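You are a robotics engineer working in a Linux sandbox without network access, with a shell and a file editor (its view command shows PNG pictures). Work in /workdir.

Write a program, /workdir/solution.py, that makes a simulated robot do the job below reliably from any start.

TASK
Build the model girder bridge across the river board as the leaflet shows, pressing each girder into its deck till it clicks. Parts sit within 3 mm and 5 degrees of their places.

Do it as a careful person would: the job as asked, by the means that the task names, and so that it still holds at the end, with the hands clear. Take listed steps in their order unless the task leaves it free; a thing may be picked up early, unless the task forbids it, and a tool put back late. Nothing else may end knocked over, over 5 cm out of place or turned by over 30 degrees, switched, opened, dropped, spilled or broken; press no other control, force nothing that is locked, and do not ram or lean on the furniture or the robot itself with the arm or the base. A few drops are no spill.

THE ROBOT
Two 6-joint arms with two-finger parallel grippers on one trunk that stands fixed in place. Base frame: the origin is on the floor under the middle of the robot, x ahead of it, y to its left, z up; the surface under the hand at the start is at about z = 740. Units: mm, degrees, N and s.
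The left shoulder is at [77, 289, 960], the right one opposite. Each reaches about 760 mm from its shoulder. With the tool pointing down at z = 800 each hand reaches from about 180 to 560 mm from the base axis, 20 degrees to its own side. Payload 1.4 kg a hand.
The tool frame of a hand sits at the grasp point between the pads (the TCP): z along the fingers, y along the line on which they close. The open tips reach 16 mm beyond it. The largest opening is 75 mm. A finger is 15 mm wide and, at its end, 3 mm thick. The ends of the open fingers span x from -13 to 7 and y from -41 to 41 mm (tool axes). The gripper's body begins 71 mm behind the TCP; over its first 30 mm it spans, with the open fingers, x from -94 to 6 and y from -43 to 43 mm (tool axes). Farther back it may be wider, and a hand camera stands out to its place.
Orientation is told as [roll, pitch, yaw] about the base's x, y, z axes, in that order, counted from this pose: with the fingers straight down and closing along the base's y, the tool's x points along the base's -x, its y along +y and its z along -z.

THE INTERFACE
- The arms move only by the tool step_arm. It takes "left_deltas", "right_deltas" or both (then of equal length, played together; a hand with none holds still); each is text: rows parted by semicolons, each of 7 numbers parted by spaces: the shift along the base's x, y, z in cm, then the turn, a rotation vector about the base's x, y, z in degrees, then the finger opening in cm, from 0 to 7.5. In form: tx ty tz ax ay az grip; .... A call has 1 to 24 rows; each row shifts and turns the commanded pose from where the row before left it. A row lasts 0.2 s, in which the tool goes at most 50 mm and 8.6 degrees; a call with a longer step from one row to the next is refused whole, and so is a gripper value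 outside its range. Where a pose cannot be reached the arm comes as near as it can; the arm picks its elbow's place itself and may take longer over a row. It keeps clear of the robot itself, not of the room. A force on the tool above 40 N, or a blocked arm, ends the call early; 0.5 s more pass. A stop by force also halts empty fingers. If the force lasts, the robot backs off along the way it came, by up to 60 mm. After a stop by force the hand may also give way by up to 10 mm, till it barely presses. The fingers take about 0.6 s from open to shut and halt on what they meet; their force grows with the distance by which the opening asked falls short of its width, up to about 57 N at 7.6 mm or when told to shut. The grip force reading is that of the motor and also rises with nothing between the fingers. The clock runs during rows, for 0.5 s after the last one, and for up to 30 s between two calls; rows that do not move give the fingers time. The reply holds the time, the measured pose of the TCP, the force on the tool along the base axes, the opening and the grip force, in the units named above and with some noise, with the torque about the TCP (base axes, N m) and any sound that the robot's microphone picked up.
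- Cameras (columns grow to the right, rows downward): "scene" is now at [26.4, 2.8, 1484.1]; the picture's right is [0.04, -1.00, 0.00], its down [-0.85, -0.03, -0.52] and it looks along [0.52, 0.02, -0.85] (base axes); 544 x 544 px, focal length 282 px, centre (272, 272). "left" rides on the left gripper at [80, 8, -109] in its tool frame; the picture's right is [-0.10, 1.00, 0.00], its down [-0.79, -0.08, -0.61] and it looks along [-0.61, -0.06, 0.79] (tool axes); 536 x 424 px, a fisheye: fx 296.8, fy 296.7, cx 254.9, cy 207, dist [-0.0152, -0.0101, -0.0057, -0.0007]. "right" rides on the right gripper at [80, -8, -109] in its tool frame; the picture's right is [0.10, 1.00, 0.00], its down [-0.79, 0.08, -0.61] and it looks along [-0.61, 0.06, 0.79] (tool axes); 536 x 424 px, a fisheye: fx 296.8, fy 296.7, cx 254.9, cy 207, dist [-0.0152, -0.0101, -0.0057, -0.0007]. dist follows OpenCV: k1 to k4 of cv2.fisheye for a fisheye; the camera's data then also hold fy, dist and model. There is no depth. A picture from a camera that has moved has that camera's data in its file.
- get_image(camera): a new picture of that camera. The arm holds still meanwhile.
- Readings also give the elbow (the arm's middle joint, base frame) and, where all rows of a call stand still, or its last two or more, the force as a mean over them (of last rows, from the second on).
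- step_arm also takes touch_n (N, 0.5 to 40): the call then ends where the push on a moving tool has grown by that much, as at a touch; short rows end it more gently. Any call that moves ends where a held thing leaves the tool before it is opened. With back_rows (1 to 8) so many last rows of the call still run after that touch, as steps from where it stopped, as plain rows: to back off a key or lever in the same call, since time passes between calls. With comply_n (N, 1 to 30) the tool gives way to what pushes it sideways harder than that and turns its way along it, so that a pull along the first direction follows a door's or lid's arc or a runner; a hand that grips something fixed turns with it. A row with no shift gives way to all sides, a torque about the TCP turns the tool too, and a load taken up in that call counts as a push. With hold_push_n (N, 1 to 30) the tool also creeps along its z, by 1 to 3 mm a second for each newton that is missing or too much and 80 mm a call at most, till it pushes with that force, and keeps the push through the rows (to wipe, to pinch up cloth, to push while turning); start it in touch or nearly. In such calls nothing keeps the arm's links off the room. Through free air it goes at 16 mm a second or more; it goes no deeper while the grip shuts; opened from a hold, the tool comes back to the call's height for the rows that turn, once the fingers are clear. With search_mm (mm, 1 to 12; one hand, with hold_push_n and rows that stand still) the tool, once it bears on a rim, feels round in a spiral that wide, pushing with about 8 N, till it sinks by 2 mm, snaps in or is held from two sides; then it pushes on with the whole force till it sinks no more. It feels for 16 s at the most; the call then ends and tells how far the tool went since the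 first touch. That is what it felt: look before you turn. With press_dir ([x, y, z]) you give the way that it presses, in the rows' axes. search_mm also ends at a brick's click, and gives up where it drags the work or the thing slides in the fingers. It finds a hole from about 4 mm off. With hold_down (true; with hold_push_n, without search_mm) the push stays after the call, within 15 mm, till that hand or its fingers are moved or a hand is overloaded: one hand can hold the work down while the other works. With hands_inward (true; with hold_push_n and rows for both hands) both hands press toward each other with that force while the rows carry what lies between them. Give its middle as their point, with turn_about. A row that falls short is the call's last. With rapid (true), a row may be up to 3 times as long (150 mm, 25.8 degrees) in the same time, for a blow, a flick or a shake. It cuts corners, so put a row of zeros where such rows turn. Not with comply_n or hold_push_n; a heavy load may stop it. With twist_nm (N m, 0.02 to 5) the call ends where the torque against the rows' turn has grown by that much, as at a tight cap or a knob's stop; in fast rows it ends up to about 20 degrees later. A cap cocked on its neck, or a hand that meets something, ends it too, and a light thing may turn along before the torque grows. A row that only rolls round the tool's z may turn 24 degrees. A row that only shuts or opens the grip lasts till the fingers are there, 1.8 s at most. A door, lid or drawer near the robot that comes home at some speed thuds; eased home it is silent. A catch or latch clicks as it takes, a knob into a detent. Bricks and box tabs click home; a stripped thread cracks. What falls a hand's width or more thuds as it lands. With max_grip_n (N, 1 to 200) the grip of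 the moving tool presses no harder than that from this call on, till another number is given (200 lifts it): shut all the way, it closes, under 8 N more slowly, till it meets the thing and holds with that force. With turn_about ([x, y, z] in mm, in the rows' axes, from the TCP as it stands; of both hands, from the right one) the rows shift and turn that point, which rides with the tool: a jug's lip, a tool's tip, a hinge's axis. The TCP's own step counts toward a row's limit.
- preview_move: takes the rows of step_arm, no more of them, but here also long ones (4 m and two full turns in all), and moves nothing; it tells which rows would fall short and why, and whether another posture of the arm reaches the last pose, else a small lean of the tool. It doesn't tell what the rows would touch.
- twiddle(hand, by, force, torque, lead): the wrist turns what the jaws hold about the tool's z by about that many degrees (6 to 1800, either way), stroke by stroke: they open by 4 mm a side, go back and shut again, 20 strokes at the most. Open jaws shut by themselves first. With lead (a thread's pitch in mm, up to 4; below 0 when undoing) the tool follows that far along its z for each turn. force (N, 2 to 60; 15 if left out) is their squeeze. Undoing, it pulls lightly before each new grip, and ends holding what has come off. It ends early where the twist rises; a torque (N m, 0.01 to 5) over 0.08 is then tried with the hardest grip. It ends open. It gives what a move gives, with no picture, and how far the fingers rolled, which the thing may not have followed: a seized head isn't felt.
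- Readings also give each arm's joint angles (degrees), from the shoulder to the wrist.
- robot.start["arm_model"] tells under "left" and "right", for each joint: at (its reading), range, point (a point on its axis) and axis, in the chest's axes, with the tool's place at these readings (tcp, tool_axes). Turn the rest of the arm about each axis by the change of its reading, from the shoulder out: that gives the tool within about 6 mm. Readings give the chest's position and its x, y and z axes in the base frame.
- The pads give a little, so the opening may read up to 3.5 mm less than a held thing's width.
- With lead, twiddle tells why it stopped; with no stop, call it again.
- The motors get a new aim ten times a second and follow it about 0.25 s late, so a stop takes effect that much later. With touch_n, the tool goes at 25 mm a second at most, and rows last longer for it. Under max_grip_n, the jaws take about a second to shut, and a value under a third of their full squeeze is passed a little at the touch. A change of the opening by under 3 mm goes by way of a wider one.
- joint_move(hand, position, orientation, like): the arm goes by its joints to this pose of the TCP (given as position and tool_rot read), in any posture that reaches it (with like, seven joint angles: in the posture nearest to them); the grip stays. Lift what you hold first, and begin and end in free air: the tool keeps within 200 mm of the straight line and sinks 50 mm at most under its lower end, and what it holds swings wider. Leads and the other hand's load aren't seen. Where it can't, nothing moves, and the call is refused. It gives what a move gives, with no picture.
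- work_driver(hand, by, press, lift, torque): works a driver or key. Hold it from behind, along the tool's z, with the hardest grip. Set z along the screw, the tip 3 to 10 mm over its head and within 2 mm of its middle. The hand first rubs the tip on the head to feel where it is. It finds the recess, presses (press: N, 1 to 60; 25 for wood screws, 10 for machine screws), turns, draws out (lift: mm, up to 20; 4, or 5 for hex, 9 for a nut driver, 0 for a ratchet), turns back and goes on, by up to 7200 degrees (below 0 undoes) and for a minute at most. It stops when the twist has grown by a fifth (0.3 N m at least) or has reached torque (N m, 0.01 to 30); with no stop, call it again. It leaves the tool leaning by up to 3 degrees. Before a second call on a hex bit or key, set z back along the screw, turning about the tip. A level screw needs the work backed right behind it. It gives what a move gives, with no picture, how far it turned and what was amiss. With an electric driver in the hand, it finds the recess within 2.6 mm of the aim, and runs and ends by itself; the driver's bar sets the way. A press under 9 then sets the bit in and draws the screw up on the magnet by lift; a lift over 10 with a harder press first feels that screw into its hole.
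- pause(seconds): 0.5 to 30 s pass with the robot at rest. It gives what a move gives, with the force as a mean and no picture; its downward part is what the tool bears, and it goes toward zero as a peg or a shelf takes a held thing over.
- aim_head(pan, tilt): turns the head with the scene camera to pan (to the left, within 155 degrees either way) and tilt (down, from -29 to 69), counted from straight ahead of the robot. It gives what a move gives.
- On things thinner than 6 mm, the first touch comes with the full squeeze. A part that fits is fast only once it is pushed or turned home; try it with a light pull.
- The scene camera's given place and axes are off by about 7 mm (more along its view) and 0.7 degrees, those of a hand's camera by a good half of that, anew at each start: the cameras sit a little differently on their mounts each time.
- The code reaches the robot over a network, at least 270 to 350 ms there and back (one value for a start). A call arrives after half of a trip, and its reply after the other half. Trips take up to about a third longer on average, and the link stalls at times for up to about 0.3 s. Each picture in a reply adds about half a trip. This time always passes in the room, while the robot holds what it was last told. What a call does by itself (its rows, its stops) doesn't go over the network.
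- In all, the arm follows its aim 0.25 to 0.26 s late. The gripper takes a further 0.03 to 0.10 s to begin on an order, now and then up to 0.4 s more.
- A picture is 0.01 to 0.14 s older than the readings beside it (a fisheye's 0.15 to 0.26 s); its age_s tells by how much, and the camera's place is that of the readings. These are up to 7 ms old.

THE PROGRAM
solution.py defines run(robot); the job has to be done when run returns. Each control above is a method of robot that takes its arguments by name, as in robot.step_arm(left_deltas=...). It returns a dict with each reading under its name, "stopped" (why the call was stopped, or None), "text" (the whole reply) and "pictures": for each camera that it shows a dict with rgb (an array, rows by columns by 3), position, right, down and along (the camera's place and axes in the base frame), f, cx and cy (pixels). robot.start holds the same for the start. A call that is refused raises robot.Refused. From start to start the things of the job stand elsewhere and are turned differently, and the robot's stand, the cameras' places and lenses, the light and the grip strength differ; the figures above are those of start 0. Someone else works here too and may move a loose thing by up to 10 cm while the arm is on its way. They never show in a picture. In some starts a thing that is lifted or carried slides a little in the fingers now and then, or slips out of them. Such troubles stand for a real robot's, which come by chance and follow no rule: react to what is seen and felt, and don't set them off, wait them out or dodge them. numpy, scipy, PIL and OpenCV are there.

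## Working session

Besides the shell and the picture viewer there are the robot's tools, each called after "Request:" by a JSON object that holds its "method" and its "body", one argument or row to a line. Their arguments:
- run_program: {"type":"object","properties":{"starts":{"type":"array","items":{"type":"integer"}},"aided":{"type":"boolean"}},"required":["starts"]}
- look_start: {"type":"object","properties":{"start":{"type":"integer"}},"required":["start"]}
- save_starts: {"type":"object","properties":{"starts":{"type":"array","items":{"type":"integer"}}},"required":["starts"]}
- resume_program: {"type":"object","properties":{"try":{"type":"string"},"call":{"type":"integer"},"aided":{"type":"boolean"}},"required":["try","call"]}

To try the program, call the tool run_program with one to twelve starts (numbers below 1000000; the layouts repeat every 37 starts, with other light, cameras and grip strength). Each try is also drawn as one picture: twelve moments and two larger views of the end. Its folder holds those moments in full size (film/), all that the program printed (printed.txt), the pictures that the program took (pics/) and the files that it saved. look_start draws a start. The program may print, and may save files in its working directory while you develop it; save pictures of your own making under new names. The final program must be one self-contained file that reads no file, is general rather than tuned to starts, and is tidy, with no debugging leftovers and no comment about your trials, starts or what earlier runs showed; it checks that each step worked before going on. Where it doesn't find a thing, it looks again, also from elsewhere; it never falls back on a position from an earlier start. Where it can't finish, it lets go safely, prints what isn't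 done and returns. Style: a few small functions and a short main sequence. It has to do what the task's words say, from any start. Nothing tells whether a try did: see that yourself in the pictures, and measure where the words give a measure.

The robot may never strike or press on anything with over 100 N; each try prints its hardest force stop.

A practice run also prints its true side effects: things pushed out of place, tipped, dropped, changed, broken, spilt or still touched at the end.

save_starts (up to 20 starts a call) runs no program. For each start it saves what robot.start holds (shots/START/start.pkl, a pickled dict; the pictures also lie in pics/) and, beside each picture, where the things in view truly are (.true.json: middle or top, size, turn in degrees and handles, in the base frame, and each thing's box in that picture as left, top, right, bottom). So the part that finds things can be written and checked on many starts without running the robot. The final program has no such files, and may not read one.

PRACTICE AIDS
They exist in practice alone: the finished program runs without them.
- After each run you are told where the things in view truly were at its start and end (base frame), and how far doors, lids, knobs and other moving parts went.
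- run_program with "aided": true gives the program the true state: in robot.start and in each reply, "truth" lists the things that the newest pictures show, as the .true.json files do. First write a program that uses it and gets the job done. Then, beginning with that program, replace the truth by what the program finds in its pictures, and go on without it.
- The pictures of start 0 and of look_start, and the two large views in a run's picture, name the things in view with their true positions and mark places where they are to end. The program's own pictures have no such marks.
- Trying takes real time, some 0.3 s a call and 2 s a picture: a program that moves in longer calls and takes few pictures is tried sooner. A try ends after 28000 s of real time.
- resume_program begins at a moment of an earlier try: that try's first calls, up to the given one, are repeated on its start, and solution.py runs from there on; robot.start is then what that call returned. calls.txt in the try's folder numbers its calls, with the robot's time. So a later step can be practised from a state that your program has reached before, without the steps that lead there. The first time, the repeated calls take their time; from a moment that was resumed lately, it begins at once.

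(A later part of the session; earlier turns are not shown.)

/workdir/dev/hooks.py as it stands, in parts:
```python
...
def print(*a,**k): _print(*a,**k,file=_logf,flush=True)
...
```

Request:
{"method": "run_program", "body": {
  "starts": [1036,1037,1038,1039,1040,1041,1042,1043,1044,1045,1046,1047]
}}

```text
start 1036: the program ran to its end; ended at 1196 s after 621 calls; force stops 0; side effects: none; picture: runs/045_start1036/film.png
truly, at the start (base frame, mm): river board middle [565.0, 21.0, 755.0], turned -91.0 degrees; stone abutment middle [323.0, 352.0, 773.0], turned -149.0 degrees; stone abutment middle [625.0, 528.0, 773.0], turned 63.0 degrees; pointed pier footing middle [455.0, 352.0, 760.0], turned -24.0 degrees; stone pier middle [392.0, 484.0, 762.0], turned 162.0 degrees; top bracing middle [342.0, -45.0, 757.0], turned -90.0 degrees; top bracing middle [342.0, 105.0, 757.0], turned -90.0 degrees; bridge deck middle [428.0, -78.0, 760.0], turned -90.0 degrees; bridge deck middle [428.0, 138.0, 760.0], turned -90.0 degrees; lattice girder middle [445.0, -391.0, 787.0], turned -76.0 degrees; lattice girder middle [494.0, -379.0, 787.0], turned -76.0 degrees; lattice girder middle [542.0, -367.0, 787.0], turned -76.0 degrees; lattice girder middle [591.0, -355.0, 787.0], turned -76.0 degrees; deck board middle [385.0, 30.0, 746.0], turned -90.0 degrees; girder board middle [518.0, -373.0, 750.0], turned -76.0 degrees
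truly, at the end (base frame, mm): river board middle [531.0, 22.0, 755.0], turned -91.0 degrees; stone abutment middle [530.0, -160.0, 793.0], turned -90.0 degrees; stone abutment middle [533.0, 204.0, 793.0], turned 89.0 degrees; pointed pier footing middle [531.0, 22.0, 774.0], turned -91.0 degrees; stone pier middle [531.0, 22.0, 802.0], turned 90.0 degrees; top bracing middle [531.0, -70.0, 896.0], turned 89.0 degrees; top bracing middle [533.0, 114.0, 896.0], turned -91.0 degrees; bridge deck middle [531.0, -70.0, 823.0], turned -91.0 degrees; bridge deck middle [533.0, 114.0, 823.0], turned -91.0 degrees; lattice girder middle [554.0, -71.0, 859.0], turned 89.0 degrees; lattice girder middle [556.0, 114.0, 859.0], turned 89.0 degrees; lattice girder middle [509.0, 115.0, 859.0], turned 89.0 degrees; lattice girder middle [507.0, -70.0, 859.0], turned 89.0 degrees; girder board middle [480.0, -374.0, 750.0], turned -76.0 degrees; masonry board middle [498.0, 360.0, 743.0], turned -92.0 degrees
Trying again: the left arm was stopped in row 2 (left hand): the held thing left the tool; the commanded pose is now the measured one.
The bridge is built.

start 1037: the program ran to its end; ended at 1963 s after 970 calls; force stops 0; side effects: none; picture: runs/045_start1037/film.png
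truly, at the start (base frame, mm): river board middle [635.0, 35.0, 755.0], turned -84.0 degrees; stone abutment middle [429.0, 312.0, 779.0], turned -105.0 degrees; stone abutment middle [374.0, 420.0, 773.0], turned -131.0 degrees; pointed pier footing middle [505.0, 470.0, 759.0], turned 158.0 degrees; stone pier middle [355.0, 322.0, 762.0], turned 2.0 degrees; top bracing middle [392.0, -45.0, 757.0], turned -90.0 degrees; top bracing middle [392.0, 105.0, 757.0], turned -90.0 degrees; bridge deck middle [478.0, -78.0, 760.0], turned -90.0 degrees; bridge deck middle [478.0, 138.0, 760.0], turned -90.0 degrees; lattice girder middle [490.0, -319.0, 787.0], turned -98.0 degrees; lattice girder middle [540.0, -326.0, 787.0], turned -98.0 degrees; lattice girder middle [589.0, -332.0, 787.0], turned -98.0 degrees; lattice girder middle [639.0, -339.0, 787.0], turned -98.0 degrees; deck board middle [435.0, 30.0, 746.0], turned -90.0 degrees; girder board middle [564.0, -329.0, 750.0], turned -98.0 degrees; masonry board middle [545.0, 370.0, 743.0], turned -90.0 degrees
truly, at the end (base frame, mm): river board middle [609.0, 33.0, 755.0], turned -87.0 degrees; stone abutment middle [598.0, 214.0, 793.0], turned 93.0 degrees; stone abutment middle [619.0, -148.0, 793.0], turned -87.0 degrees; pointed pier footing middle [609.0, 33.0, 774.0], turned 94.0 degrees; stone pier middle [608.0, 33.0, 802.0], turned -86.0 degrees; top bracing middle [613.0, -57.0, 896.0], turned -86.0 degrees; top bracing middle [603.0, 124.0, 896.0], turned -87.0 degrees; bridge deck middle [613.0, -58.0, 823.0], turned -86.0 degrees; bridge deck middle [603.0, 125.0, 823.0], turned -87.0 degrees; lattice girder middle [626.0, 126.0, 859.0], turned -87.0 degrees; lattice girder middle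 [637.0, -56.0, 859.0], turned -86.0 degrees; lattice girder middle [579.0, 124.0, 859.0], turned -87.0 degrees; lattice girder middle [590.0, -59.0, 859.0], turned -87.0 degrees; masonry board middle [545.0, 370.0, 743.0], turned -90.0 degrees; girder board middle [542.0, -331.0, 750.0], turned -98.0 degrees
Trying again: the left arm was stopped in row 16 (left hand): the held thing left the tool; the commanded pose is now the measured one.
Trying again: the left arm was stopped in row 2 (left hand): the held thing left the tool; the commanded pose is now the measured one.
Trying again: the footing is not where it was.
Trying again: the footing has to be taken anew.
Trying again: the right wrist cannot turn so far.
Trying again: the left hand bears on something.
Trying again: the footing is not where it was.
Trying again: the footing is not where it was.
Trying again: the footing is not where it was.
Trying again: the abutment is not where it was.
Trying again: the footing slipped out of the fingers.
Trying again: the left arm was stopped in row 1 (left hand): the held thing left the tool; the commanded pose is now the measured one.
The bridge is built.

start 1038: the program ran to its end; ended at 1161 s after 577 calls; force stops 0; side effects: none; picture: runs/045_start1038/film.png
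truly, at the start (base frame, mm): river board middle [472.0, 133.0, 755.0], turned -87.0 degrees; stone abutment middle [350.0, 590.0, 773.0], turned 89.0 degrees; stone abutment middle [560.0, 604.0, 773.0], turned 82.0 degrees; pointed pier footing middle [210.0, 412.0, 754.0], turned -4.0 degrees; stone pier middle [288.0, 396.0, 768.0], turned -127.0 degrees; top bracing middle [242.0, 55.0, 757.0], turned -90.0 degrees; top bracing middle [242.0, 205.0, 757.0], turned -90.0 degrees; bridge deck middle [328.0, 22.0, 760.0], turned -90.0 degrees; bridge deck middle [328.0, 238.0, 760.0], turned -90.0 degrees; lattice girder middle [331.0, -235.0, 787.0], turned -99.0 degrees; lattice girder middle [381.0, -243.0, 787.0], turned -99.0 degrees; lattice girder middle [430.0, -251.0, 787.0], turned -99.0 degrees; lattice girder middle [479.0, -258.0, 787.0], turned -99.0 degrees; deck board middle [285.0, 130.0, 746.0], turned -90.0 degrees; girder board middle [405.0, -247.0, 750.0], turned -99.0 degrees; masonry board middle [395.0, 470.0, 743.0], turned -90.0 degrees
truly, at the end (base frame, mm): river board middle [472.0, 133.0, 755.0], turned -87.0 degrees; stone abutment middle [483.0, -49.0, 793.0], turned -87.0 degrees; stone abutment middle [462.0, 314.0, 793.0], turned 93.0 degrees; pointed pier footing middle [472.0, 133.0, 774.0], turned 94.0 degrees; stone pier middle [473.0, 132.0, 802.0], turned -86.0 degrees; top bracing middle [479.0, 39.0, 896.0], turned -87.0 degrees; top bracing middle [468.0, 223.0, 896.0], turned 94.0 degrees; bridge deck middle [478.0, 40.0, 823.0], turned -87.0 degrees; bridge deck middle [467.0, 224.0, 823.0], turned -86.0 degrees; lattice girder middle [502.0, 41.0, 859.0], turned -87.0 degrees; lattice girder middle [491.0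, 226.0, 859.0], turned -86.0 degrees; lattice girder middle [444.0, 222.0, 859.0], turned -86.0 degrees; lattice girder middle [455.0, 39.0, 859.0], turned -87.0 degrees; masonry board middle [395.0, 470.0, 743.0], turned -90.0 degrees; girder board middle [405.0, -247.0, 750.0], turned -99.0 degrees; deck board middle [285.0, 130.0, 746.0], turned -90.0 degrees
The bridge is built.

start 1039: the program ran to its end; ended at 1312 s after 651 calls; force stops 3, the hardest at 40 N; side effects: none; picture: runs/045_start1039/film.png
truly, at the start (base frame, mm): river board middle [579.0, -77.0, 755.0], turned -92.0 degrees; stone abutment middle [687.0, 215.0, 773.0], turned 74.0 degrees; stone abutment middle [654.0, 383.0, 773.0], turned 157.0 degrees; pointed pier footing middle [372.0, 300.0, 760.0], turned -67.0 degrees; stone pier middle [407.0, 183.0, 766.0], turned -84.0 degrees; top bracing middle [342.0, -145.0, 757.0], turned -90.0 degrees; top bracing middle [342.0, 5.0, 757.0], turned -90.0 degrees; bridge deck middle [317.0, -304.0, 752.0], turned 79.0 degrees; bridge deck middle [428.0, 38.0, 760.0], turned -90.0 degrees; lattice girder middle [448.0, -457.0, 787.0], turned -85.0 degrees; lattice girder middle [498.0, -453.0, 787.0], turned -85.0 degrees; lattice girder middle [548.0, -449.0, 787.0], turned -85.0 degrees; lattice girder middle [598.0, -444.0, 787.0], turned -85.0 degrees; masonry board middle [491.0, 285.0, 743.0], turned -83.0 degrees; girder board middle [523.0, -451.0, 750.0], turned -85.0 degrees
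truly, at the end (base frame, mm): river board middle [548.0, -76.0, 755.0], turned -91.0 degrees; stone abutment middle [544.0, -258.0, 793.0], turned -91.0 degrees; stone abutment middle [552.0, 106.0, 793.0], turned 89.0 degrees; pointed pier footing middle [548.0, -76.0, 774.0], turned -91.0 degrees; stone pier middle [549.0, -76.0, 802.0], turned -91.0 degrees; top bracing middle [547.0, -169.0, 896.0], turned -92.0 degrees; top bracing middle [551.0, 14.0, 896.0], turned -91.0 degrees; bridge deck middle [551.0, 15.0, 823.0], turned -91.0 degrees; bridge deck middle [547.0, -168.0, 823.0], turned -92.0 degrees; lattice girder middle [574.0, 15.0, 859.0], turned 89.0 degrees; lattice girder middle [527.0, 16.0, 859.0], turned 89.0 degrees; lattice girder middle [523.0, -168.0, 859.0], turned 88.0 degrees; lattice girder middle [570.0, -169.0, 859.0], turned 89.0 degrees; girder board middle [484.0, -455.0, 750.0], turned -86.0 degrees; masonry board middle [491.0, 285.0, 743.0], turned -83.0 degrees; deck board middle [377.0, -70.0, 746.0], turned -91.0 degrees
Trying again: the right arm was stopped in row 15 (right hand): the force on the tool passed its limit at 40 N (the readings are from after the stop); the commanded pose is now the measured one.
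Trying again: the right arm was stopped in row 12 (right hand): the force on the tool passed its limit at 40 N (the readings are from after the stop); the commanded pose is now the measured one.
Trying again: the right arm was stopped in row 15 (right hand): the force on the tool passed its limit at 40 N (the readings are from after the stop); the commanded pose is now the measured one.
The bridge is built.

start 1040: the program ran to its end; ended at 1566 s after 775 calls; force stops 0; side effects: none; picture: runs/045_start1040/film.png
truly, at the start (base frame, mm): river board middle [452.0, -23.0, 755.0], turned -89.0 degrees; stone abutment middle [409.0, 295.0, 779.0], turned 103.0 degrees; stone abutment middle [573.0, 371.0, 773.0], turned 29.0 degrees; pointed pier footing middle [221.0, 416.0, 759.0], turned -136.0 degrees; stone pier middle [320.0, 427.0, 766.0], turned 11.0 degrees; top bracing middle [197.0, -94.0, 757.0], turned -91.0 degrees; top bracing middle [198.0, 56.0, 757.0], turned -91.0 degrees; bridge deck middle [282.0, -127.0, 760.0], turned -91.0 degrees; bridge deck middle [284.0, 89.0, 760.0], turned -91.0 degrees; lattice girder middle [301.0, -378.0, 787.0], turned -92.0 degrees; lattice girder middle [351.0, -380.0, 787.0], turned -92.0 degrees; lattice girder middle [400.0, -382.0, 787.0], turned -92.0 degrees; lattice girder middle [450.0, -384.0, 787.0], turned -92.0 degrees; deck board middle [240.0, -19.0, 746.0], turned -91.0 degrees; masonry board middle [345.0, 320.0, 743.0], turned -90.0 degrees; girder board middle [376.0, -381.0, 750.0], turned -92.0 degrees
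truly, at the end (base frame, mm): river board middle [452.0, -23.0, 755.0], turned -89.0 degrees; stone abutment middle [449.0, 159.0, 793.0], turned 92.0 degrees; stone abutment middle [456.0, -204.0, 793.0], turned -89.0 degrees; pointed pier footing middle [452.0, -22.0, 774.0], turned 91.0 degrees; stone pier middle [452.0, -22.0, 802.0], turned -89.0 degrees; top bracing middle [454.0, -113.0, 896.0], turned 92.0 degrees; top bracing middle [450.0, 70.0, 896.0], turned -89.0 degrees; bridge deck middle [451.0, 69.0, 823.0], turned -89.0 degrees; bridge deck middle [454.0, -114.0, 823.0], turned -88.0 degrees; lattice girder middle [478.0, -113.0, 859.0], turned 92.0 degrees; lattice girder middle [431.0, -115.0, 859.0], turned 92.0 degrees; lattice girder middle [427.0, 69.0, 859.0], turned 91.0 degrees; lattice girder middle [474.0, 70.0, 859.0], turned 91.0 degrees; girder board middle [376.0, -381.0, 750.0], turned -92.0 degrees; masonry board middle [345.0, 320.0, 743.0], turned -90.0 degrees
Trying again: the abutment slipped out of the fingers.
Trying again: the left arm finds no way.
Trying again: the bracing cannot be reached.
Trying again: the left arm finds no way.
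Trying again: the bracing cannot be reached.
Trying again: the left arm finds no way.
Trying again: the bracing cannot be reached.
Trying again: the bracing cannot be reached.
Trying again: the bracing cannot be reached.
The bridge is built.

start 1041: the program ran to its end; ended at 1498 s after 769 calls; force stops 0; side effects: none; picture: runs/045_start1041/film.png
truly, at the start (base frame, mm): river board middle [594.0, -20.0, 755.0], turned -92.0 degrees; stone abutment middle [473.0, 492.0, 773.0], turned 11.0 degrees; stone abutment middle [398.0, 307.0, 779.0], turned 122.0 degrees; pointed pier footing middle [299.0, 284.0, 754.0], turned -16.0 degrees; stone pier middle [679.0, 266.0, 762.0], turned 71.0 degrees; top bracing middle [342.0, -95.0, 757.0], turned -90.0 degrees; top bracing middle [342.0, 55.0, 757.0], turned -90.0 degrees; bridge deck middle [428.0, -128.0, 760.0], turned -90.0 degrees; bridge deck middle [428.0, 88.0, 760.0], turned -90.0 degrees; lattice girder middle [453.0, -373.0, 787.0], turned -91.0 degrees; lattice girder middle [503.0, -374.0, 787.0], turned -91.0 degrees; lattice girder middle [553.0, -375.0, 787.0], turned -91.0 degrees; lattice girder middle [603.0, -375.0, 787.0], turned -91.0 degrees; deck board middle [385.0, -20.0, 746.0], turned -90.0 degrees; masonry board middle [495.0, 320.0, 743.0], turned -90.0 degrees; girder board middle [528.0, -374.0, 750.0], turned -91.0 degrees
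truly, at the end (base frame, mm): river board middle [563.0, -18.0, 755.0], turned -92.0 degrees; stone abutment middle [555.0, -200.0, 793.0], turned -92.0 degrees; stone abutment middle [570.0, 163.0, 793.0], turned 87.0 degrees; pointed pier footing middle [562.0, -19.0, 774.0], turned -93.0 degrees; stone pier middle [562.0, -19.0, 802.0], turned 87.0 degrees; top bracing middle [558.0, -109.0, 896.0], turned 88.0 degrees; top bracing middle [566.0, 72.0, 896.0], turned -92.0 degrees; bridge deck middle [566.0, 73.0, 823.0], turned -93.0 degrees; bridge deck middle [558.0, -110.0, 823.0], turned -92.0 degrees; lattice girder middle [582.0, -111.0, 859.0], turned 88.0 degrees; lattice girder middle [589.0, 72.0, 859.0], turned 88.0 degrees; lattice girder middle [542.0, 74.0, 859.0], turned 88.0 degrees; lattice girder middle [535.0, -109.0, 859.0], turned 88.0 degrees; girder board middle [507.0, -382.0, 750.0], turned -92.0 degrees; masonry board middle [495.0, 320.0, 743.0], turned -90.0 degrees
Trying again: the girder has turned in the fingers.
The bridge is built.

start 1042: the program ran to its end; ended at 1262 s after 642 calls; force stops 0; side effects: none; picture: runs/045_start1042/film.png
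truly, at the start (base frame, mm): river board middle [570.0, 80.0, 755.0], turned -90.0 degrees; stone abutment middle [507.0, 456.0, 779.0], turned 88.0 degrees; stone abutment middle [676.0, 568.0, 773.0], turned -76.0 degrees; pointed pier footing middle [360.0, 538.0, 754.0], turned -99.0 degrees; stone pier middle [385.0, 376.0, 768.0], turned 175.0 degrees; top bracing middle [342.0, 5.0, 757.0], turned -90.0 degrees; top bracing middle [342.0, 155.0, 757.0], turned -90.0 degrees; bridge deck middle [428.0, -28.0, 760.0], turned -90.0 degrees; bridge deck middle [428.0, 188.0, 760.0], turned -90.0 degrees; lattice girder middle [453.0, -330.0, 787.0], turned -71.0 degrees; lattice girder middle [501.0, -314.0, 787.0], turned -71.0 degrees; lattice girder middle [548.0, -298.0, 787.0], turned -71.0 degrees; lattice girder middle [595.0, -282.0, 787.0], turned -71.0 degrees; deck board middle [385.0, 80.0, 746.0], turned -90.0 degrees; masonry board middle [495.0, 414.0, 743.0], turned -93.0 degrees; girder board middle [524.0, -306.0, 750.0], turned -71.0 degrees
truly, at the end (base frame, mm): river board middle [536.0, 77.0, 755.0], turned -89.0 degrees; stone abutment middle [534.0, 260.0, 793.0], turned 91.0 degrees; stone abutment middle [537.0, -105.0, 793.0], turned -89.0 degrees; pointed pier footing middle [536.0, 77.0, 774.0], turned -89.0 degrees; stone pier middle [535.0, 78.0, 802.0], turned 91.0 degrees; top bracing middle [537.0, -14.0, 896.0], turned -90.0 degrees; top bracing middle [535.0, 169.0, 896.0], turned -90.0 degrees; bridge deck middle [537.0, -14.0, 823.0], turned -90.0 degrees; bridge deck middle [534.0, 169.0, 823.0], turned -90.0 degrees; lattice girder middle [560.0, -14.0, 859.0], turned 90.0 degrees; lattice girder middle [558.0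, 169.0, 859.0], turned 90.0 degrees; lattice girder middle [511.0, 169.0, 859.0], turned 90.0 degrees; lattice girder middle [513.0, -14.0, 859.0], turned 90.0 degrees; masonry board middle [495.0, 414.0, 743.0], turned -93.0 degrees; girder board middle [493.0, -309.0, 750.0], turned -72.0 degrees; deck board middle [364.0, 80.0, 746.0], turned -90.0 degrees
The bridge is built.

start 1043: the program ran to its end; ended at 1362 s after 687 calls; force stops 0; side effects: none; picture: runs/045_start1043/film.png
truly, at the start (base frame, mm): river board middle [579.0, 24.0, 755.0], turned -89.0 degrees; stone abutment middle [312.0, 381.0, 773.0], turned -153.0 degrees; stone abutment middle [391.0, 492.0, 777.0], turned -23.0 degrees; pointed pier footing middle [466.0, 383.0, 760.0], turned -3.0 degrees; stone pier middle [621.0, 406.0, 767.0], turned -67.0 degrees; top bracing middle [342.0, -45.0, 757.0], turned -90.0 degrees; top bracing middle [342.0, 105.0, 757.0], turned -90.0 degrees; bridge deck middle [428.0, -78.0, 760.0], turned -90.0 degrees; bridge deck middle [428.0, 138.0, 760.0], turned -90.0 degrees; lattice girder middle [444.0, -367.0, 787.0], turned -77.0 degrees; lattice girder middle [493.0, -355.0, 787.0], turned -77.0 degrees; lattice girder middle [542.0, -344.0, 787.0], turned -77.0 degrees; lattice girder middle [591.0, -333.0, 787.0], turned -77.0 degrees; deck board middle [385.0, 30.0, 746.0], turned -90.0 degrees; masonry board middle [486.0, 382.0, 743.0], turned -93.0 degrees; girder board middle [517.0, -350.0, 750.0], turned -77.0 degrees
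truly, at the end (base frame, mm): river board middle [541.0, 23.0, 755.0], turned -89.0 degrees; stone abutment middle [538.0, 205.0, 793.0], turned 91.0 degrees; stone abutment middle [544.0, -159.0, 793.0], turned -89.0 degrees; pointed pier footing middle [541.0, 23.0, 774.0], turned 91.0 degrees; stone pier middle [541.0, 22.0, 802.0], turned -89.0 degrees; top bracing middle [543.0, -69.0, 896.0], turned 91.0 degrees; top bracing middle [540.0, 113.0, 896.0], turned -89.0 degrees; bridge deck middle [543.0, -70.0, 823.0], turned -89.0 degrees; bridge deck middle [540.0, 114.0, 823.0], turned -89.0 degrees; lattice girder middle [566.0, -69.0, 859.0], turned 91.0 degrees; lattice girder middle [563.0, 115.0, 859.0], turned 91.0 degrees; lattice girder middle [516.0, 114.0, 859.0], turned 91.0 degrees; lattice girder middle [519.0, -70.0, 859.0], turned 91.0 degrees; girder board middle [487.0, -351.0, 750.0], turned -77.0 degrees; masonry board middle [486.0, 382.0, 743.0], turned -93.0 degrees
Trying again: the left arm was stopped in row 20 (left hand): the held thing left the tool; the commanded pose is now the measured one.
The bridge is built.

start 1044: the program ran to its end; ended at 1302 s after 679 calls; force stops 0; side effects: none; picture: runs/045_start1044/film.png
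truly, at the start (base frame, mm): river board middle [597.0, 73.0, 755.0], turned -87.0 degrees; stone abutment middle [370.0, 338.0, 777.0], turned 65.0 degrees; stone abutment middle [599.0, 526.0, 777.0], turned -16.0 degrees; pointed pier footing middle [497.0, 505.0, 760.0], turned -21.0 degrees; stone pier middle [365.0, 421.0, 767.0], turned 85.0 degrees; top bracing middle [343.0, 1.0, 757.0], turned -89.0 degrees; top bracing middle [340.0, 151.0, 757.0], turned -89.0 degrees; bridge deck middle [321.0, -174.0, 752.0], turned -100.0 degrees; bridge deck middle [426.0, 186.0, 760.0], turned -89.0 degrees; lattice girder middle [450.0, -285.0, 787.0], turned -107.0 degrees; lattice girder middle [498.0, -300.0, 787.0], turned -107.0 degrees; lattice girder middle [546.0, -315.0, 787.0], turned -107.0 degrees; lattice girder middle [594.0, -329.0, 787.0], turned -107.0 degrees; deck board middle [385.0, 77.0, 746.0], turned -89.0 degrees; girder board middle [522.0, -307.0, 750.0], turned -107.0 degrees; masonry board middle [500.0, 416.0, 743.0], turned -86.0 degrees
truly, at the end (base frame, mm): river board middle [569.0, 71.0, 755.0], turned -88.0 degrees; stone abutment middle [561.0, 252.0, 793.0], turned 92.0 degrees; stone abutment middle [576.0, -110.0, 793.0], turned -87.0 degrees; pointed pier footing middle [568.0, 71.0, 774.0], turned -88.0 degrees; stone pier middle [568.0, 70.0, 802.0], turned 92.0 degrees; top bracing middle [572.0, -20.0, 896.0], turned -87.0 degrees; top bracing middle [564.0, 161.0, 896.0], turned -88.0 degrees; bridge deck middle [572.0, -21.0, 823.0], turned 93.0 degrees; bridge deck middle [564.0, 162.0, 823.0], turned -88.0 degrees; lattice girder middle [595.0, -20.0, 859.0], turned -87.0 degrees; lattice girder middle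 [587.0, 163.0, 859.0], turned -88.0 degrees; lattice girder middle [548.0, -22.0, 859.0], turned -87.0 degrees; lattice girder middle [540.0, 161.0, 859.0], turned -88.0 degrees; masonry board middle [500.0, 416.0, 743.0], turned -86.0 degrees; girder board middle [479.0, -307.0, 750.0], turned -107.0 degrees; deck board middle [381.0, 77.0, 746.0], turned -88.0 degrees
The bridge is built.

start 1045: the program ran to its end; ended at 1447 s after 815 calls; force stops 0; side effects: none; picture: runs/045_start1045/film.png
truly, at the start (base frame, mm): river board middle [647.0, -81.0, 755.0], turned -93.0 degrees; stone abutment middle [512.0, 218.0, 779.0], turned -89.0 degrees; stone abutment middle [650.0, 429.0, 773.0], turned -162.0 degrees; pointed pier footing middle [413.0, 348.0, 759.0], turned -131.0 degrees; stone pier middle [365.0, 196.0, 762.0], turned 121.0 degrees; top bracing middle [392.0, -145.0, 757.0], turned -90.0 degrees; top bracing middle [392.0, 5.0, 757.0], turned -90.0 degrees; bridge deck middle [478.0, -178.0, 760.0], turned -90.0 degrees; bridge deck middle [478.0, 38.0, 760.0], turned -90.0 degrees; lattice girder middle [487.0, -440.0, 787.0], turned -101.0 degrees; lattice girder middle [536.0, -449.0, 787.0], turned -101.0 degrees; lattice girder middle [585.0, -459.0, 787.0], turned -101.0 degrees; lattice girder middle [634.0, -468.0, 787.0], turned -101.0 degrees; deck board middle [435.0, -70.0, 746.0], turned -90.0 degrees; masonry board middle [545.0, 270.0, 743.0], turned -90.0 degrees
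truly, at the end (base frame, mm): river board middle [616.0, -83.0, 755.0], turned -92.0 degrees; stone abutment middle [611.0, -264.0, 793.0], turned -92.0 degrees; stone abutment middle [621.0, 99.0, 793.0], turned 88.0 degrees; pointed pier footing middle [616.0, -83.0, 774.0], turned -92.0 degrees; stone pier middle [615.0, -83.0, 802.0], turned 88.0 degrees; top bracing middle [617.0, 8.0, 896.0], turned -92.0 degrees; top bracing middle [612.0, -174.0, 896.0], turned -91.0 degrees; bridge deck middle [613.0, -175.0, 823.0], turned -91.0 degrees; bridge deck middle [618.0, 8.0, 823.0], turned -92.0 degrees; lattice girder middle [641.0, 8.0, 859.0], turned 88.0 degrees; lattice girder middle [636.0, -175.0, 859.0], turned 89.0 degrees; lattice girder middle [594.0, 9.0, 859.0], turned 88.0 degrees; lattice girder middle [589.0, -174.0, 859.0], turned 89.0 degrees; girder board middle [540.0, -460.0, 750.0], turned -99.0 degrees; masonry board middle [545.0, 270.0, 743.0], turned -90.0 degrees
The bridge is built.

start 1046: the program ran to its end; ended at 1417 s after 751 calls; force stops 0; side effects: none; picture: runs/045_start1046/film.png
truly, at the start (base frame, mm): river board middle [589.0, 32.0, 755.0], turned -94.0 degrees; stone abutment middle [717.0, 489.0, 773.0], turned -140.0 degrees; stone abutment middle [467.0, 450.0, 779.0], turned -154.0 degrees; pointed pier footing middle [571.0, 308.0, 760.0], turned 87.0 degrees; stone pier middle [408.0, 294.0, 768.0], turned 94.0 degrees; top bracing middle [352.0, -48.0, 757.0], turned -88.0 degrees; top bracing middle [347.0, 101.0, 757.0], turned -88.0 degrees; bridge deck middle [439.0, -78.0, 760.0], turned -88.0 degrees; bridge deck middle [431.0, 137.0, 760.0], turned -88.0 degrees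; lattice girder middle [444.0, -374.0, 787.0], turned -89.0 degrees; lattice girder middle [494.0, -374.0, 787.0], turned -89.0 degrees; lattice girder middle [544.0, -373.0, 787.0], turned -89.0 degrees; lattice girder middle [594.0, -372.0, 787.0], turned -89.0 degrees; deck board middle [392.0, 28.0, 746.0], turned -88.0 degrees; masonry board middle [482.0, 370.0, 743.0], turned -90.0 degrees; girder board middle [519.0, -373.0, 750.0], turned -89.0 degrees
truly, at the end (base frame, mm): river board middle [558.0, 31.0, 755.0], turned -91.0 degrees; stone abutment middle [562.0, 213.0, 793.0], turned 89.0 degrees; stone abutment middle [554.0, -150.0, 793.0], turned -91.0 degrees; pointed pier footing middle [558.0, 32.0, 774.0], turned 89.0 degrees; stone pier middle [557.0, 31.0, 802.0], turned 89.0 degrees; top bracing middle [555.0, -60.0, 896.0], turned 89.0 degrees; top bracing middle [559.0, 122.0, 896.0], turned -91.0 degrees; bridge deck middle [555.0, -60.0, 823.0], turned -91.0 degrees; bridge deck middle [559.0, 123.0, 823.0], turned -92.0 degrees; lattice girder middle [578.0, -61.0, 859.0], turned 89.0 degrees; lattice girder middle [583.0, 122.0, 859.0], turned 89.0 degrees; lattice girder middle [536.0, 123.0, 859.0], turned 89.0 degrees; lattice girder middle [531.0, -60.0, 859.0], turned 89.0 degrees; girder board middle [481.0, -375.0, 750.0], turned -88.0 degrees; masonry board middle [482.0, 370.0, 743.0], turned -90.0 degrees
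The bridge is built.

start 1047: the program ran to its end; ended at 1466 s after 773 calls; force stops 0; side effects: none; picture: runs/045_start1047/film.png
truly, at the start (base frame, mm): river board middle [594.0, 17.0, 755.0], turned -91.0 degrees; stone abutment middle [658.0, 436.0, 773.0], turned -4.0 degrees; stone abutment middle [505.0, 315.0, 779.0], turned 17.0 degrees; pointed pier footing middle [514.0, 503.0, 754.0], turned 95.0 degrees; stone pier middle [684.0, 329.0, 762.0], turned 47.0 degrees; top bracing middle [341.0, -49.0, 757.0], turned -88.0 degrees; top bracing middle [336.0, 101.0, 757.0], turned -88.0 degrees; bridge deck middle [429.0, -79.0, 760.0], turned -88.0 degrees; bridge deck middle [421.0, 136.0, 760.0], turned -88.0 degrees; lattice girder middle [441.0, -335.0, 787.0], turned -100.0 degrees; lattice girder middle [491.0, -344.0, 787.0], turned -100.0 degrees; lattice girder middle [540.0, -353.0, 787.0], turned -100.0 degrees; lattice girder middle [589.0, -362.0, 787.0], turned -100.0 degrees; deck board middle [382.0, 27.0, 746.0], turned -88.0 degrees; masonry board middle [495.0, 370.0, 743.0], turned -90.0 degrees; girder board middle [515.0, -349.0, 750.0], turned -100.0 degrees
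truly, at the end (base frame, mm): river board middle [564.0, 19.0, 755.0], turned -90.0 degrees; stone abutment middle [564.0, 200.0, 793.0], turned 90.0 degrees; stone abutment middle [563.0, -163.0, 793.0], turned -90.0 degrees; pointed pier footing middle [563.0, 18.0, 774.0], turned 90.0 degrees; stone pier middle [563.0, 18.0, 802.0], turned 90.0 degrees; top bracing middle [562.0, -73.0, 896.0], turned -90.0 degrees; top bracing middle [563.0, 110.0, 896.0], turned -90.0 degrees; bridge deck middle [562.0, -73.0, 823.0], turned -90.0 degrees; bridge deck middle [563.0, 110.0, 823.0], turned -90.0 degrees; lattice girder middle [586.0, -73.0, 859.0], turned -90.0 degrees; lattice girder middle [586.0, 110.0, 859.0], turned -91.0 degrees; lattice girder middle [539.0, 110.0, 859.0], turned -91.0 degrees; lattice girder middle [539.0, -73.0, 859.0], turned -90.0 degrees; masonry board middle [495.0, 370.0, 743.0], turned -90.0 degrees; girder board middle [501.0, -348.0, 750.0], turned -101.0 degrees
The bridge is built.
```

```bash
cd /workdir && cat dev/meas.py | head -40; cat dev/u.py; cat runs/045_start1039/printed.txt; grep -n -i "stop\|force" runs/045_start1039/calls.txt | head; ls runs/045_start1039 runs/045_start1039/pics | tr '\n' ' ' | sed 's/[0-9]*_[a-z]*.json//g' | cut -c1-3000
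```

```text
import numpy as np
# river(x,y,yaw) | abutments, footing, pier, bracings, decks, girders (x,y,yaw)
R={1012:"501,-14,-90 501,168,90 501,-196,-90 501,-14,-90 502,-14,91 501,-106,90 501,76,90 502,-106,-90 502,77,90 525,-106,90 525,77,90 478,77,90 478,-106,90",
1013:"552,-15,-92 545,-196,-92 559,167,88 552,-15,88 552,-14,-92 549,-105,-92 556,76,-92 548,-106,-92 556,77,-92 579,76,88 572,-107,88 532,78,88 525,-105,88",
1014:"483,79,-86 496,-103,-85 469,260,94 483,78,94 483,78,94 489,-15,-86 477,170,94 489,-14,-86 477,169,-86 500,171,-86 453,168,-86 466,-16,-86 513,-12,-86",
1015:"551,-22,-91 554,160,89 549,-205,-91 552,-22,-91 552,-23,-91 551,-114,-91 553,69,-90 551,-115,-91 553,69,-91 574,-115,-91 576,69,-91 529,69,-90 527,-114,-91",
1016:"564,-13,-92 569,169,89 559,-194,-92 564,-13,89 563,-13,89 561,-104,89 565,78,-92 566,79,-92 561,-104,-91 584,-105,89 589,78,88 542,80,88 537,-104,89",
1017:"488,-24,-90 489,157,90 487,-207,-90 488,-24,90 488,-25,-90 488,-115,90 490,67,-90 489,67,-90 488,-116,-90 511,-116,90 513,67,90 466,68,90 464,-116,90",
1018:"555,-75,-90 556,-257,-90 556,107,90 556,-75,-90 556,-75,90 557,-166,-90 557,18,-90 557,-166,-90 557,18,-90 580,18,90 580,-166,90 533,18,90 533,-166,90",
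1019:"557,38,-87 546,219,93 568,-143,-86 557,38,-86 557,37,-86 562,-54,-87 551,128,-87 562,-54,-86 551,129,-87 585,-52,-86 574,130,-87 539,-55,94 527,128,93",
1020:"605,36,-91 600,-145,-91 608,218,89 604,36,88 604,36,-92 601,-55,-91 605,128,-91 601,-55,-91 605,128,-91 629,127,-91 625,-56,89 582,128,89 578,-55,89",
1021:"530,75,-89 535,-107,-89 526,257,91 531,75,91 531,75,92 534,-16,-89 528,166,92 533,-17,-89 528,166,-88 552,167,-88 557,-16,-89 505,165,-88 510,-17,-89",
1022:"482,-33,-89 485,-216,-89 479,148,91 482,-34,-89 482,-34,-89 481,59,-88 484,-126,-89 480,58,-89 484,-126,-89 508,-125,91 504,59,91 457,58,91 461,-126,91",
1023:"597,28,91 593,209,91 600,-154,-89 596,27,-89 596,27,91 597,-64,-89 594,118,-89 597,-64,-89 594,119,-89 617,119,91 621,-64,91 570,119,91 574,-65,91"}
W=[(0,182)]*2+[(0,0)]*2+[(0,91.8)]*4+[(23.5,91.8)]*4
for s,t in R.items():
    A=np.array([x.split(',') for x in t.split()],float); d=A[1,:2]-A[2,:2]; a=np.arctan2(d[1],d[0]); u=np.array([[np.sin(a),-np.cos(a)],[np.cos(a),np.sin(a)]])
    L=np.abs((A[1:,:2]-A[0,:2])@u.T); e=np.linalg.norm(L-W,axis=1); y=np.abs((A[1:,2]-A[0,2]+90)%180-90)
    print(s,'worst %.1f mm, %.0f deg'%(e.max(),y.max()),'line vs river %.1f'%((np.degrees(a)-A[0,2]+90)%180-90))
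"""u.py RUN.START n1 n2 ... -> montage of plain pictures; without numbers lists the pictures"""
import sys,glob,cv2,numpy as np
r,s=sys.argv[1].split('.'); d='/workdir/runs/%03d_start%s/pics/'%(int(r),s)
F=sorted(glob.glob(d+'*.png'),key=lambda f:int(f.split('/')[-1].split('_')[0])); N=lambda f:int(f.split('/')[-1].split('_')[0])
if len(sys.argv)==2: print(' '.join('%d%s'%(N(f),f.split('_')[-1][0]) for f in F)); sys.exit()
if '-' in sys.argv[2]:
    a,b=map(int,sys.argv[2].split('-')); F=[f for f in F if a<=N(f)<=b][::int(sys.argv[3]) if len(sys.argv)>3 else 1]
else: F=[f for f in F if str(N(f)) in sys.argv[2:]]
cols=2 if len(F)<=4 else 3 if len(F)<=9 else 5; w=1600//cols; h=w*424//536; I=[]
for f in F:
    im=cv2.resize(cv2.imread(f),(w,h),interpolation=cv2.INTER_AREA if w<536 else cv2.INTER_CUBIC); cv2.putText(im,f.split('/')[-1][:-4],(4,h-6),0,.55,(0,255,255),2); I.append(im)
while len(I)%cols: I.append(I[0]*0)
cv2.imwrite('/workdir/v/a.png',np.vstack([np.hstack(I[i:i+cols]) for i in range(0,len(I),cols)]))
Trying again: the right arm was stopped in row 15 (right hand): the force on the tool passed its limit at 40 N (the readings are from after the stop); the commanded pose is now the measured one.
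Trying again: the right arm was stopped in row 12 (right hand): the force on the tool passed its limit at 40 N (the readings are from after the stop); the commanded pose is now the measured one.
Trying again: the right arm was stopped in row 15 (right hand): the force on the tool passed its limit at 40 N (the readings are from after the stop); the commanded pose is now the measured one.
The bridge is built.
runs/045_start1039: calls.txt film film.png pics printed.txt solution.py  runs/045_start1039/pics:  000_left.png  000_right.png  000_scene.png  008_scene.png  012_right.png  016_right.png  020_right.png  023_right.png  031_left.png  035_left.png  039_left.png  043_left.png  048_scene.png  052_right.png  054_right.png  057_right.png  063_right.png  066_right.png  068_right.png  070_right.png  073_right.png  075_right.png  077_right.png  080_right.png  082_right.png  084_right.png  087_right.png  089_right.png  091_right.png  094_right.png  096_right.png  098_right.png  101_right.png  103_right.png  105_right.png  108_right.png  115_right.png  118_right.png  122_right.png  125_right.png  132_left.png  138_right.png  141_right.png  147_left.png  151_left.png  154_left.png  157_left.png  161_left.png  165_left.png  168_left.png  172_left.png  175_left.png  179_left.png  182_left.png  185_left.png  189_left.png  192_left.png  195_left.png  201_left.png  204_left.png  206_left.png  212_left.png  217_left.png  225_right.png  230_right.png  234_right.png  238_right.png  241_right.png  243_right.png  249_right.png  254_right.png  260_left.png  265_left.png  268_left.png  273_left.png  276_left.png  278_left.png  283_left.png  289_left.png  292_left.png  294_left.png  297_left.png  304_left.png  307_left.png  309_left.png  314_left.png  320_left.png  328_right.png  333_right.png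  336_right.png  342_right.png  345_right.png  348_right.png  353_right.png  358_right.png  361_right.png  365_right.png  368_right.png  374_right.png  380_left.png  382_left.png  383_right.png  389_left.png  394_left.png  400_right.png  402_right.png  405_right.png  409_right.png  415_left.png  417_left.png  418_right.png  424_left.png  429_left.png  434_right.png  436_right.png  439_right.png  449_left.png  451_left.png  452_right.png  457_left.png  464_left.png  469_right.png  474_right.png  477_right.png  500_left.png  503_left.png  504_right.png  509_left.png  515_left.png  521_right.png  523_right.png  525_right.png  530_right.png  532_right.png  534_right.png  536_right.png  538_right.png  540_right.png  542_right.png  548_right.png  550_right.png  552_right.png  562_left.png  564_left.png  565_right.png  570_left.png  576_left.png  583_right.png  585_right.png  588_right.png  599_left.png  601_left.png  602_right.png  608_left.png  614_left.png  620_left.png  622_left.png  624_left.png  628_left.png  633_right.png  635_right.png  636_left.png  642_right.png  647_right.png  654_right.png  656_right.png  658_right.png  662_right.png  668_left.png  671_left.png  672_right.png  677_left.png  682_left.png  688_right.png  691_right.png  695_scene.png  698_right.png  701_right.png  706_left.png  709_left.png 
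```

View /workdir/runs/045_start1039/film.png

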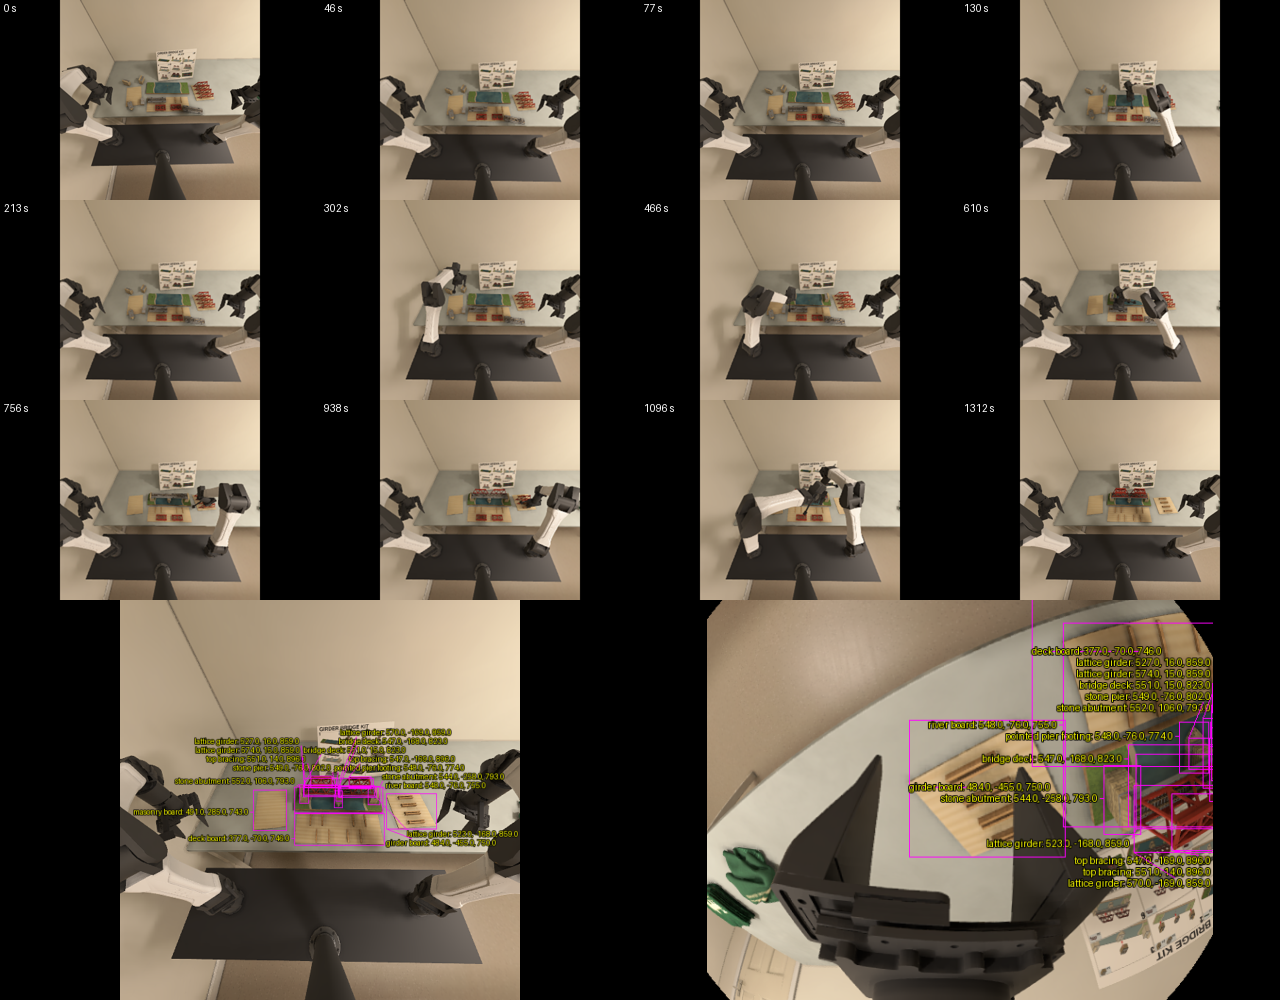

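```bash
cd /workdir && python dev/u.py 45.1039 52 57 63 66 68 70 73 80 87 94 101 103 105 108 115 && sed -n 48,106p runs/045_start1039/calls.txt | tr '\n' ';' ; cat src/85_boards.py
```

```text
48 99.1 s get_image;49 101.1 s step_arm;50 101.4 s get_image;51 103.3 s step_arm;52 103.7 s get_image;53 105.8 s step_arm;54 106.2 s get_image;55 108.2 s step_arm;56 108.6 s get_image;57 110.5 s step_arm;58 110.9 s get_image;59 112.9 s step_arm;60 113.2 s get_image;61 115.2 s step_arm;62 115.6 s get_image;63 117.6 s step_arm;64 118.0 s get_image;65 119.9 s step_arm;66 120.3 s get_image;67 122.3 s step_arm;68 122.6 s get_image;69 124.6 s step_arm;70 125.0 s get_image;71 127.0 s step_arm;72 127.3 s get_image;73 130.4 s step_arm;74 130.8 s get_image;75 132.8 s step_arm;76 133.1 s get_image;77 135.1 s step_arm;78 135.5 s get_image;79 137.5 s step_arm;80 137.9 s get_image;81 139.9 s step_arm;82 140.3 s get_image;83 142.3 s step_arm;84 142.8 s get_image;85 144.8 s step_arm;86 145.3 s get_image;87 147.7 s step_arm;88 149.8 s step_arm;89 151.9 s step_arm;90 152.3 s preview_move;91 156.6 s step_arm;92 157.0 s get_image;93 159.5 s preview_move;94 161.2 s step_arm;95 161.6 s get_image;96 164.3 s preview_move;97 168.4 s step_arm;98 168.8 s get_image;99 174.3 s preview_move;100 177.0 s step_arm;101 177.4 s get_image;102 179.4 s preview_move;103 182.0 s step_arm;104 182.6 s preview_move;105 187.7 s step_arm;106 188.1 s get_image;# ---------------------------------------------------------------- moving the boards

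def drag(site, arm, board, goal):
    """Slides a board along x step by step, with a force that grows while it sticks."""
    start, way, force = arm.pose(), np.sign(goal - board.pose()[0, 3]), 1.5
    for _ in range(40):
        before, step = arm.pose(), min(way * (goal - board.pose()[0, 3]), 9 - 3 * way)
        if step < 2.5:
            return
        tool = pose((before[0, 3] - start[0, 3] + way * step, 0, 0)) @ start
        arm.go(arm.joints_for(tool) + arm.strain(before[:3, 3], force * np.array([way, 0, .25 * (way > 0)])), pace=20)
        moved = gap(before, arm.pose())[:3] * (1, 1, 0)
        force = min(force + 1.5 * (way * moved[0] < step / 2), 17)
        board.local = pose(moved) @ board.local
        board.loosen((2, 2, 0, 0, 0, .5))
        check(site, [arm], board)


def shift(site, board, *goals):
    """Slides a board to each of the goals in turn. It is held by a peg or a rail, or else pushed at its side."""
    kind, site.part, way = board.kind, board, goals[0] - board.pose()[0, 3]
    costs = hold_costs(site, board, board.pose()[None])[:, 0] + kind.costs + kind.doubts
    costs += [effort(arm, pose((way, 0, 0)) @ board.pose() @ kind.grasps) for arm in site.arms]
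    costs += 30 - clearance(load_points(raised(board.pose(), 55) @ kind.grasps, PAD[None]), board.group()[1:])
    if board is site.river:
        costs += np.where(kind.firm == (way < 0), 5 * np.abs(kind.grasps[:, 0, 1]) + 3 * kind.grasps[:, 2, 2], np.inf)
    arm, grasp = cheapest(site, board, costs)
    (pinch if kind.firm[grasp] else guide)(site, arm, board, grasp)
    for goal in goals:
        drag(site, arm, board, goal)
    let_go(arm)
    if abs(board.pose()[0, 3] - goals[-1]) > 14:
        raise Trouble(f'the {board.name} does not slide')


def river_limit(site):
    """The farthest x of the river board at which each arm still reaches the far girder of its own span."""
    girder, home = site.parts['girder'][0], site.river.home
    for x in range(556, 520, -3):
        seats = pose((x - home[0, 3], 0, 0)) @ home @ [flat(23.5, 92 * side, 78) for side in SIGNS]
        costs = (hold_costs(site, girder, seats, 25) + girder.kind.costs)[..., girder.kind.firm].min(-1)
        if costs.diagonal().max() < 6 or x < home[0, 3] - 82:
            break
    return x


def draw_near(site, board, wish, limit):
    """Draws a far board toward the wished x, and a little back again to leave room beside it.

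    It goes no farther from its place than it may stay, unless it would then lie beyond the limit.
    """
    if board.known:
        goal = min(max(board.home[0, 3] - 38, wish), limit)
        if board.pose()[0, 3] > min(goal + 12, limit + 3):
            shift(site, board, goal - 17, goal)


def put_back(site, board):
    """Slides a board back if it lies too far before the place where it was found."""
    if board.home is not None:
        board.known = spot_tray(site) if board is site.tray else relocate(site, board)
        search(site, [board])
        if board.known and board.pose()[0, 3] < board.home[0, 3] - 43:
            shift(site, board, board.home[0, 3] - 28)
```

View /workdir/v/a.png

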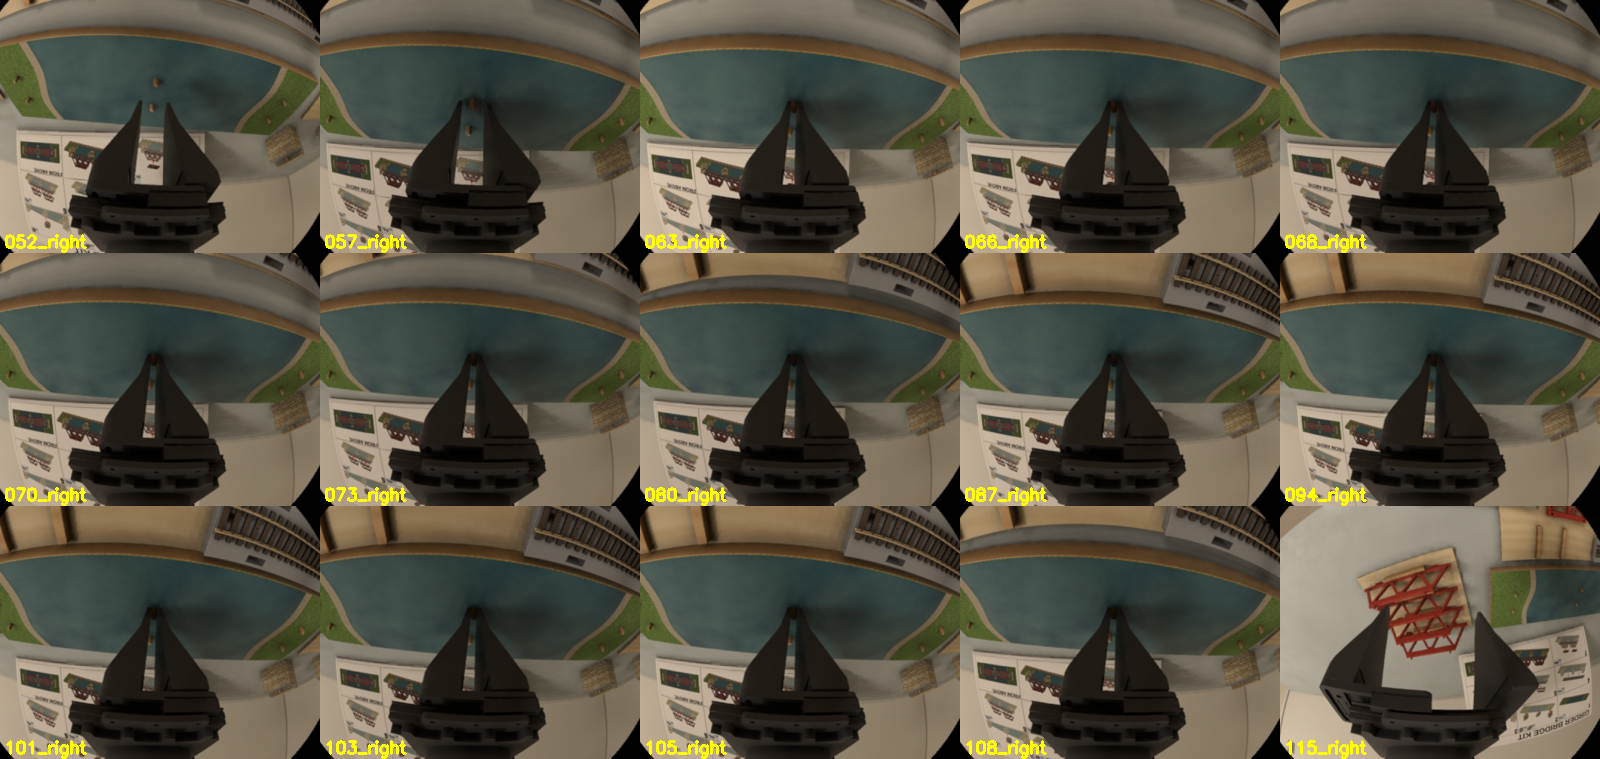

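```bash
cd /workdir && python - <<'EOF'
import glob,json
d='runs/045_start1039/'
C=[l.split() for l in open(d+'calls.txt') if l[0].isdigit()]
G=[c for c in C if c[3]=='get_image']
F=sorted([f for f in glob.glob(d+'pics/*.png') if '/000_' not in f],key=lambda f:int(f.split('/')[-1].split('_')[0]))
print(len(G),len(F))
M={g[0]:f.split('/')[-1][:-4] for g,f in zip(G,F)}
a=[int(k) for k,v in M.items() if v.startswith('464')][0]
for c in C[a-1:a+42]: print(*c,M.get(c[0],''))
EOF
python dev/u.py 45.1039 464 469 474 477 500 503 504 509 515
```

```text
177 177
412 804.8 s get_image 464_left
413 808.6 s preview_move 
414 814.3 s step_arm 
415 814.8 s preview_move 
416 820.5 s step_arm 
417 821.0 s get_image 469_right
418 825.5 s step_arm 
419 826.8 s step_arm 
420 828.1 s step_arm 
421 829.3 s step_arm 
422 829.7 s get_image 474_right
423 832.2 s step_arm 
424 833.4 s step_arm 
425 833.8 s get_image 477_right
426 836.0 s step_arm 
427 837.3 s step_arm 
428 839.4 s step_arm 
429 841.1 s step_arm 
430 842.3 s preview_move 
431 846.5 s step_arm 
432 847.9 s step_arm 
433 849.5 s step_arm 
434 851.6 s preview_move 
435 854.7 s step_arm 
436 856.0 s step_arm 
437 857.7 s step_arm 
438 859.6 s preview_move 
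439 863.4 s step_arm 
440 864.7 s step_arm 
441 866.3 s step_arm 
442 868.4 s preview_move 
443 874.1 s step_arm 
444 874.6 s preview_move 
445 880.3 s step_arm 
446 883.0 s step_arm 
447 883.4 s get_image 500_left
448 888.8 s step_arm 
449 889.1 s get_image 503_left
450 889.7 s get_image 504_right
451 893.7 s step_arm 
452 895.1 s step_arm 
453 896.4 s step_arm 
454 899.8 s step_arm 
```

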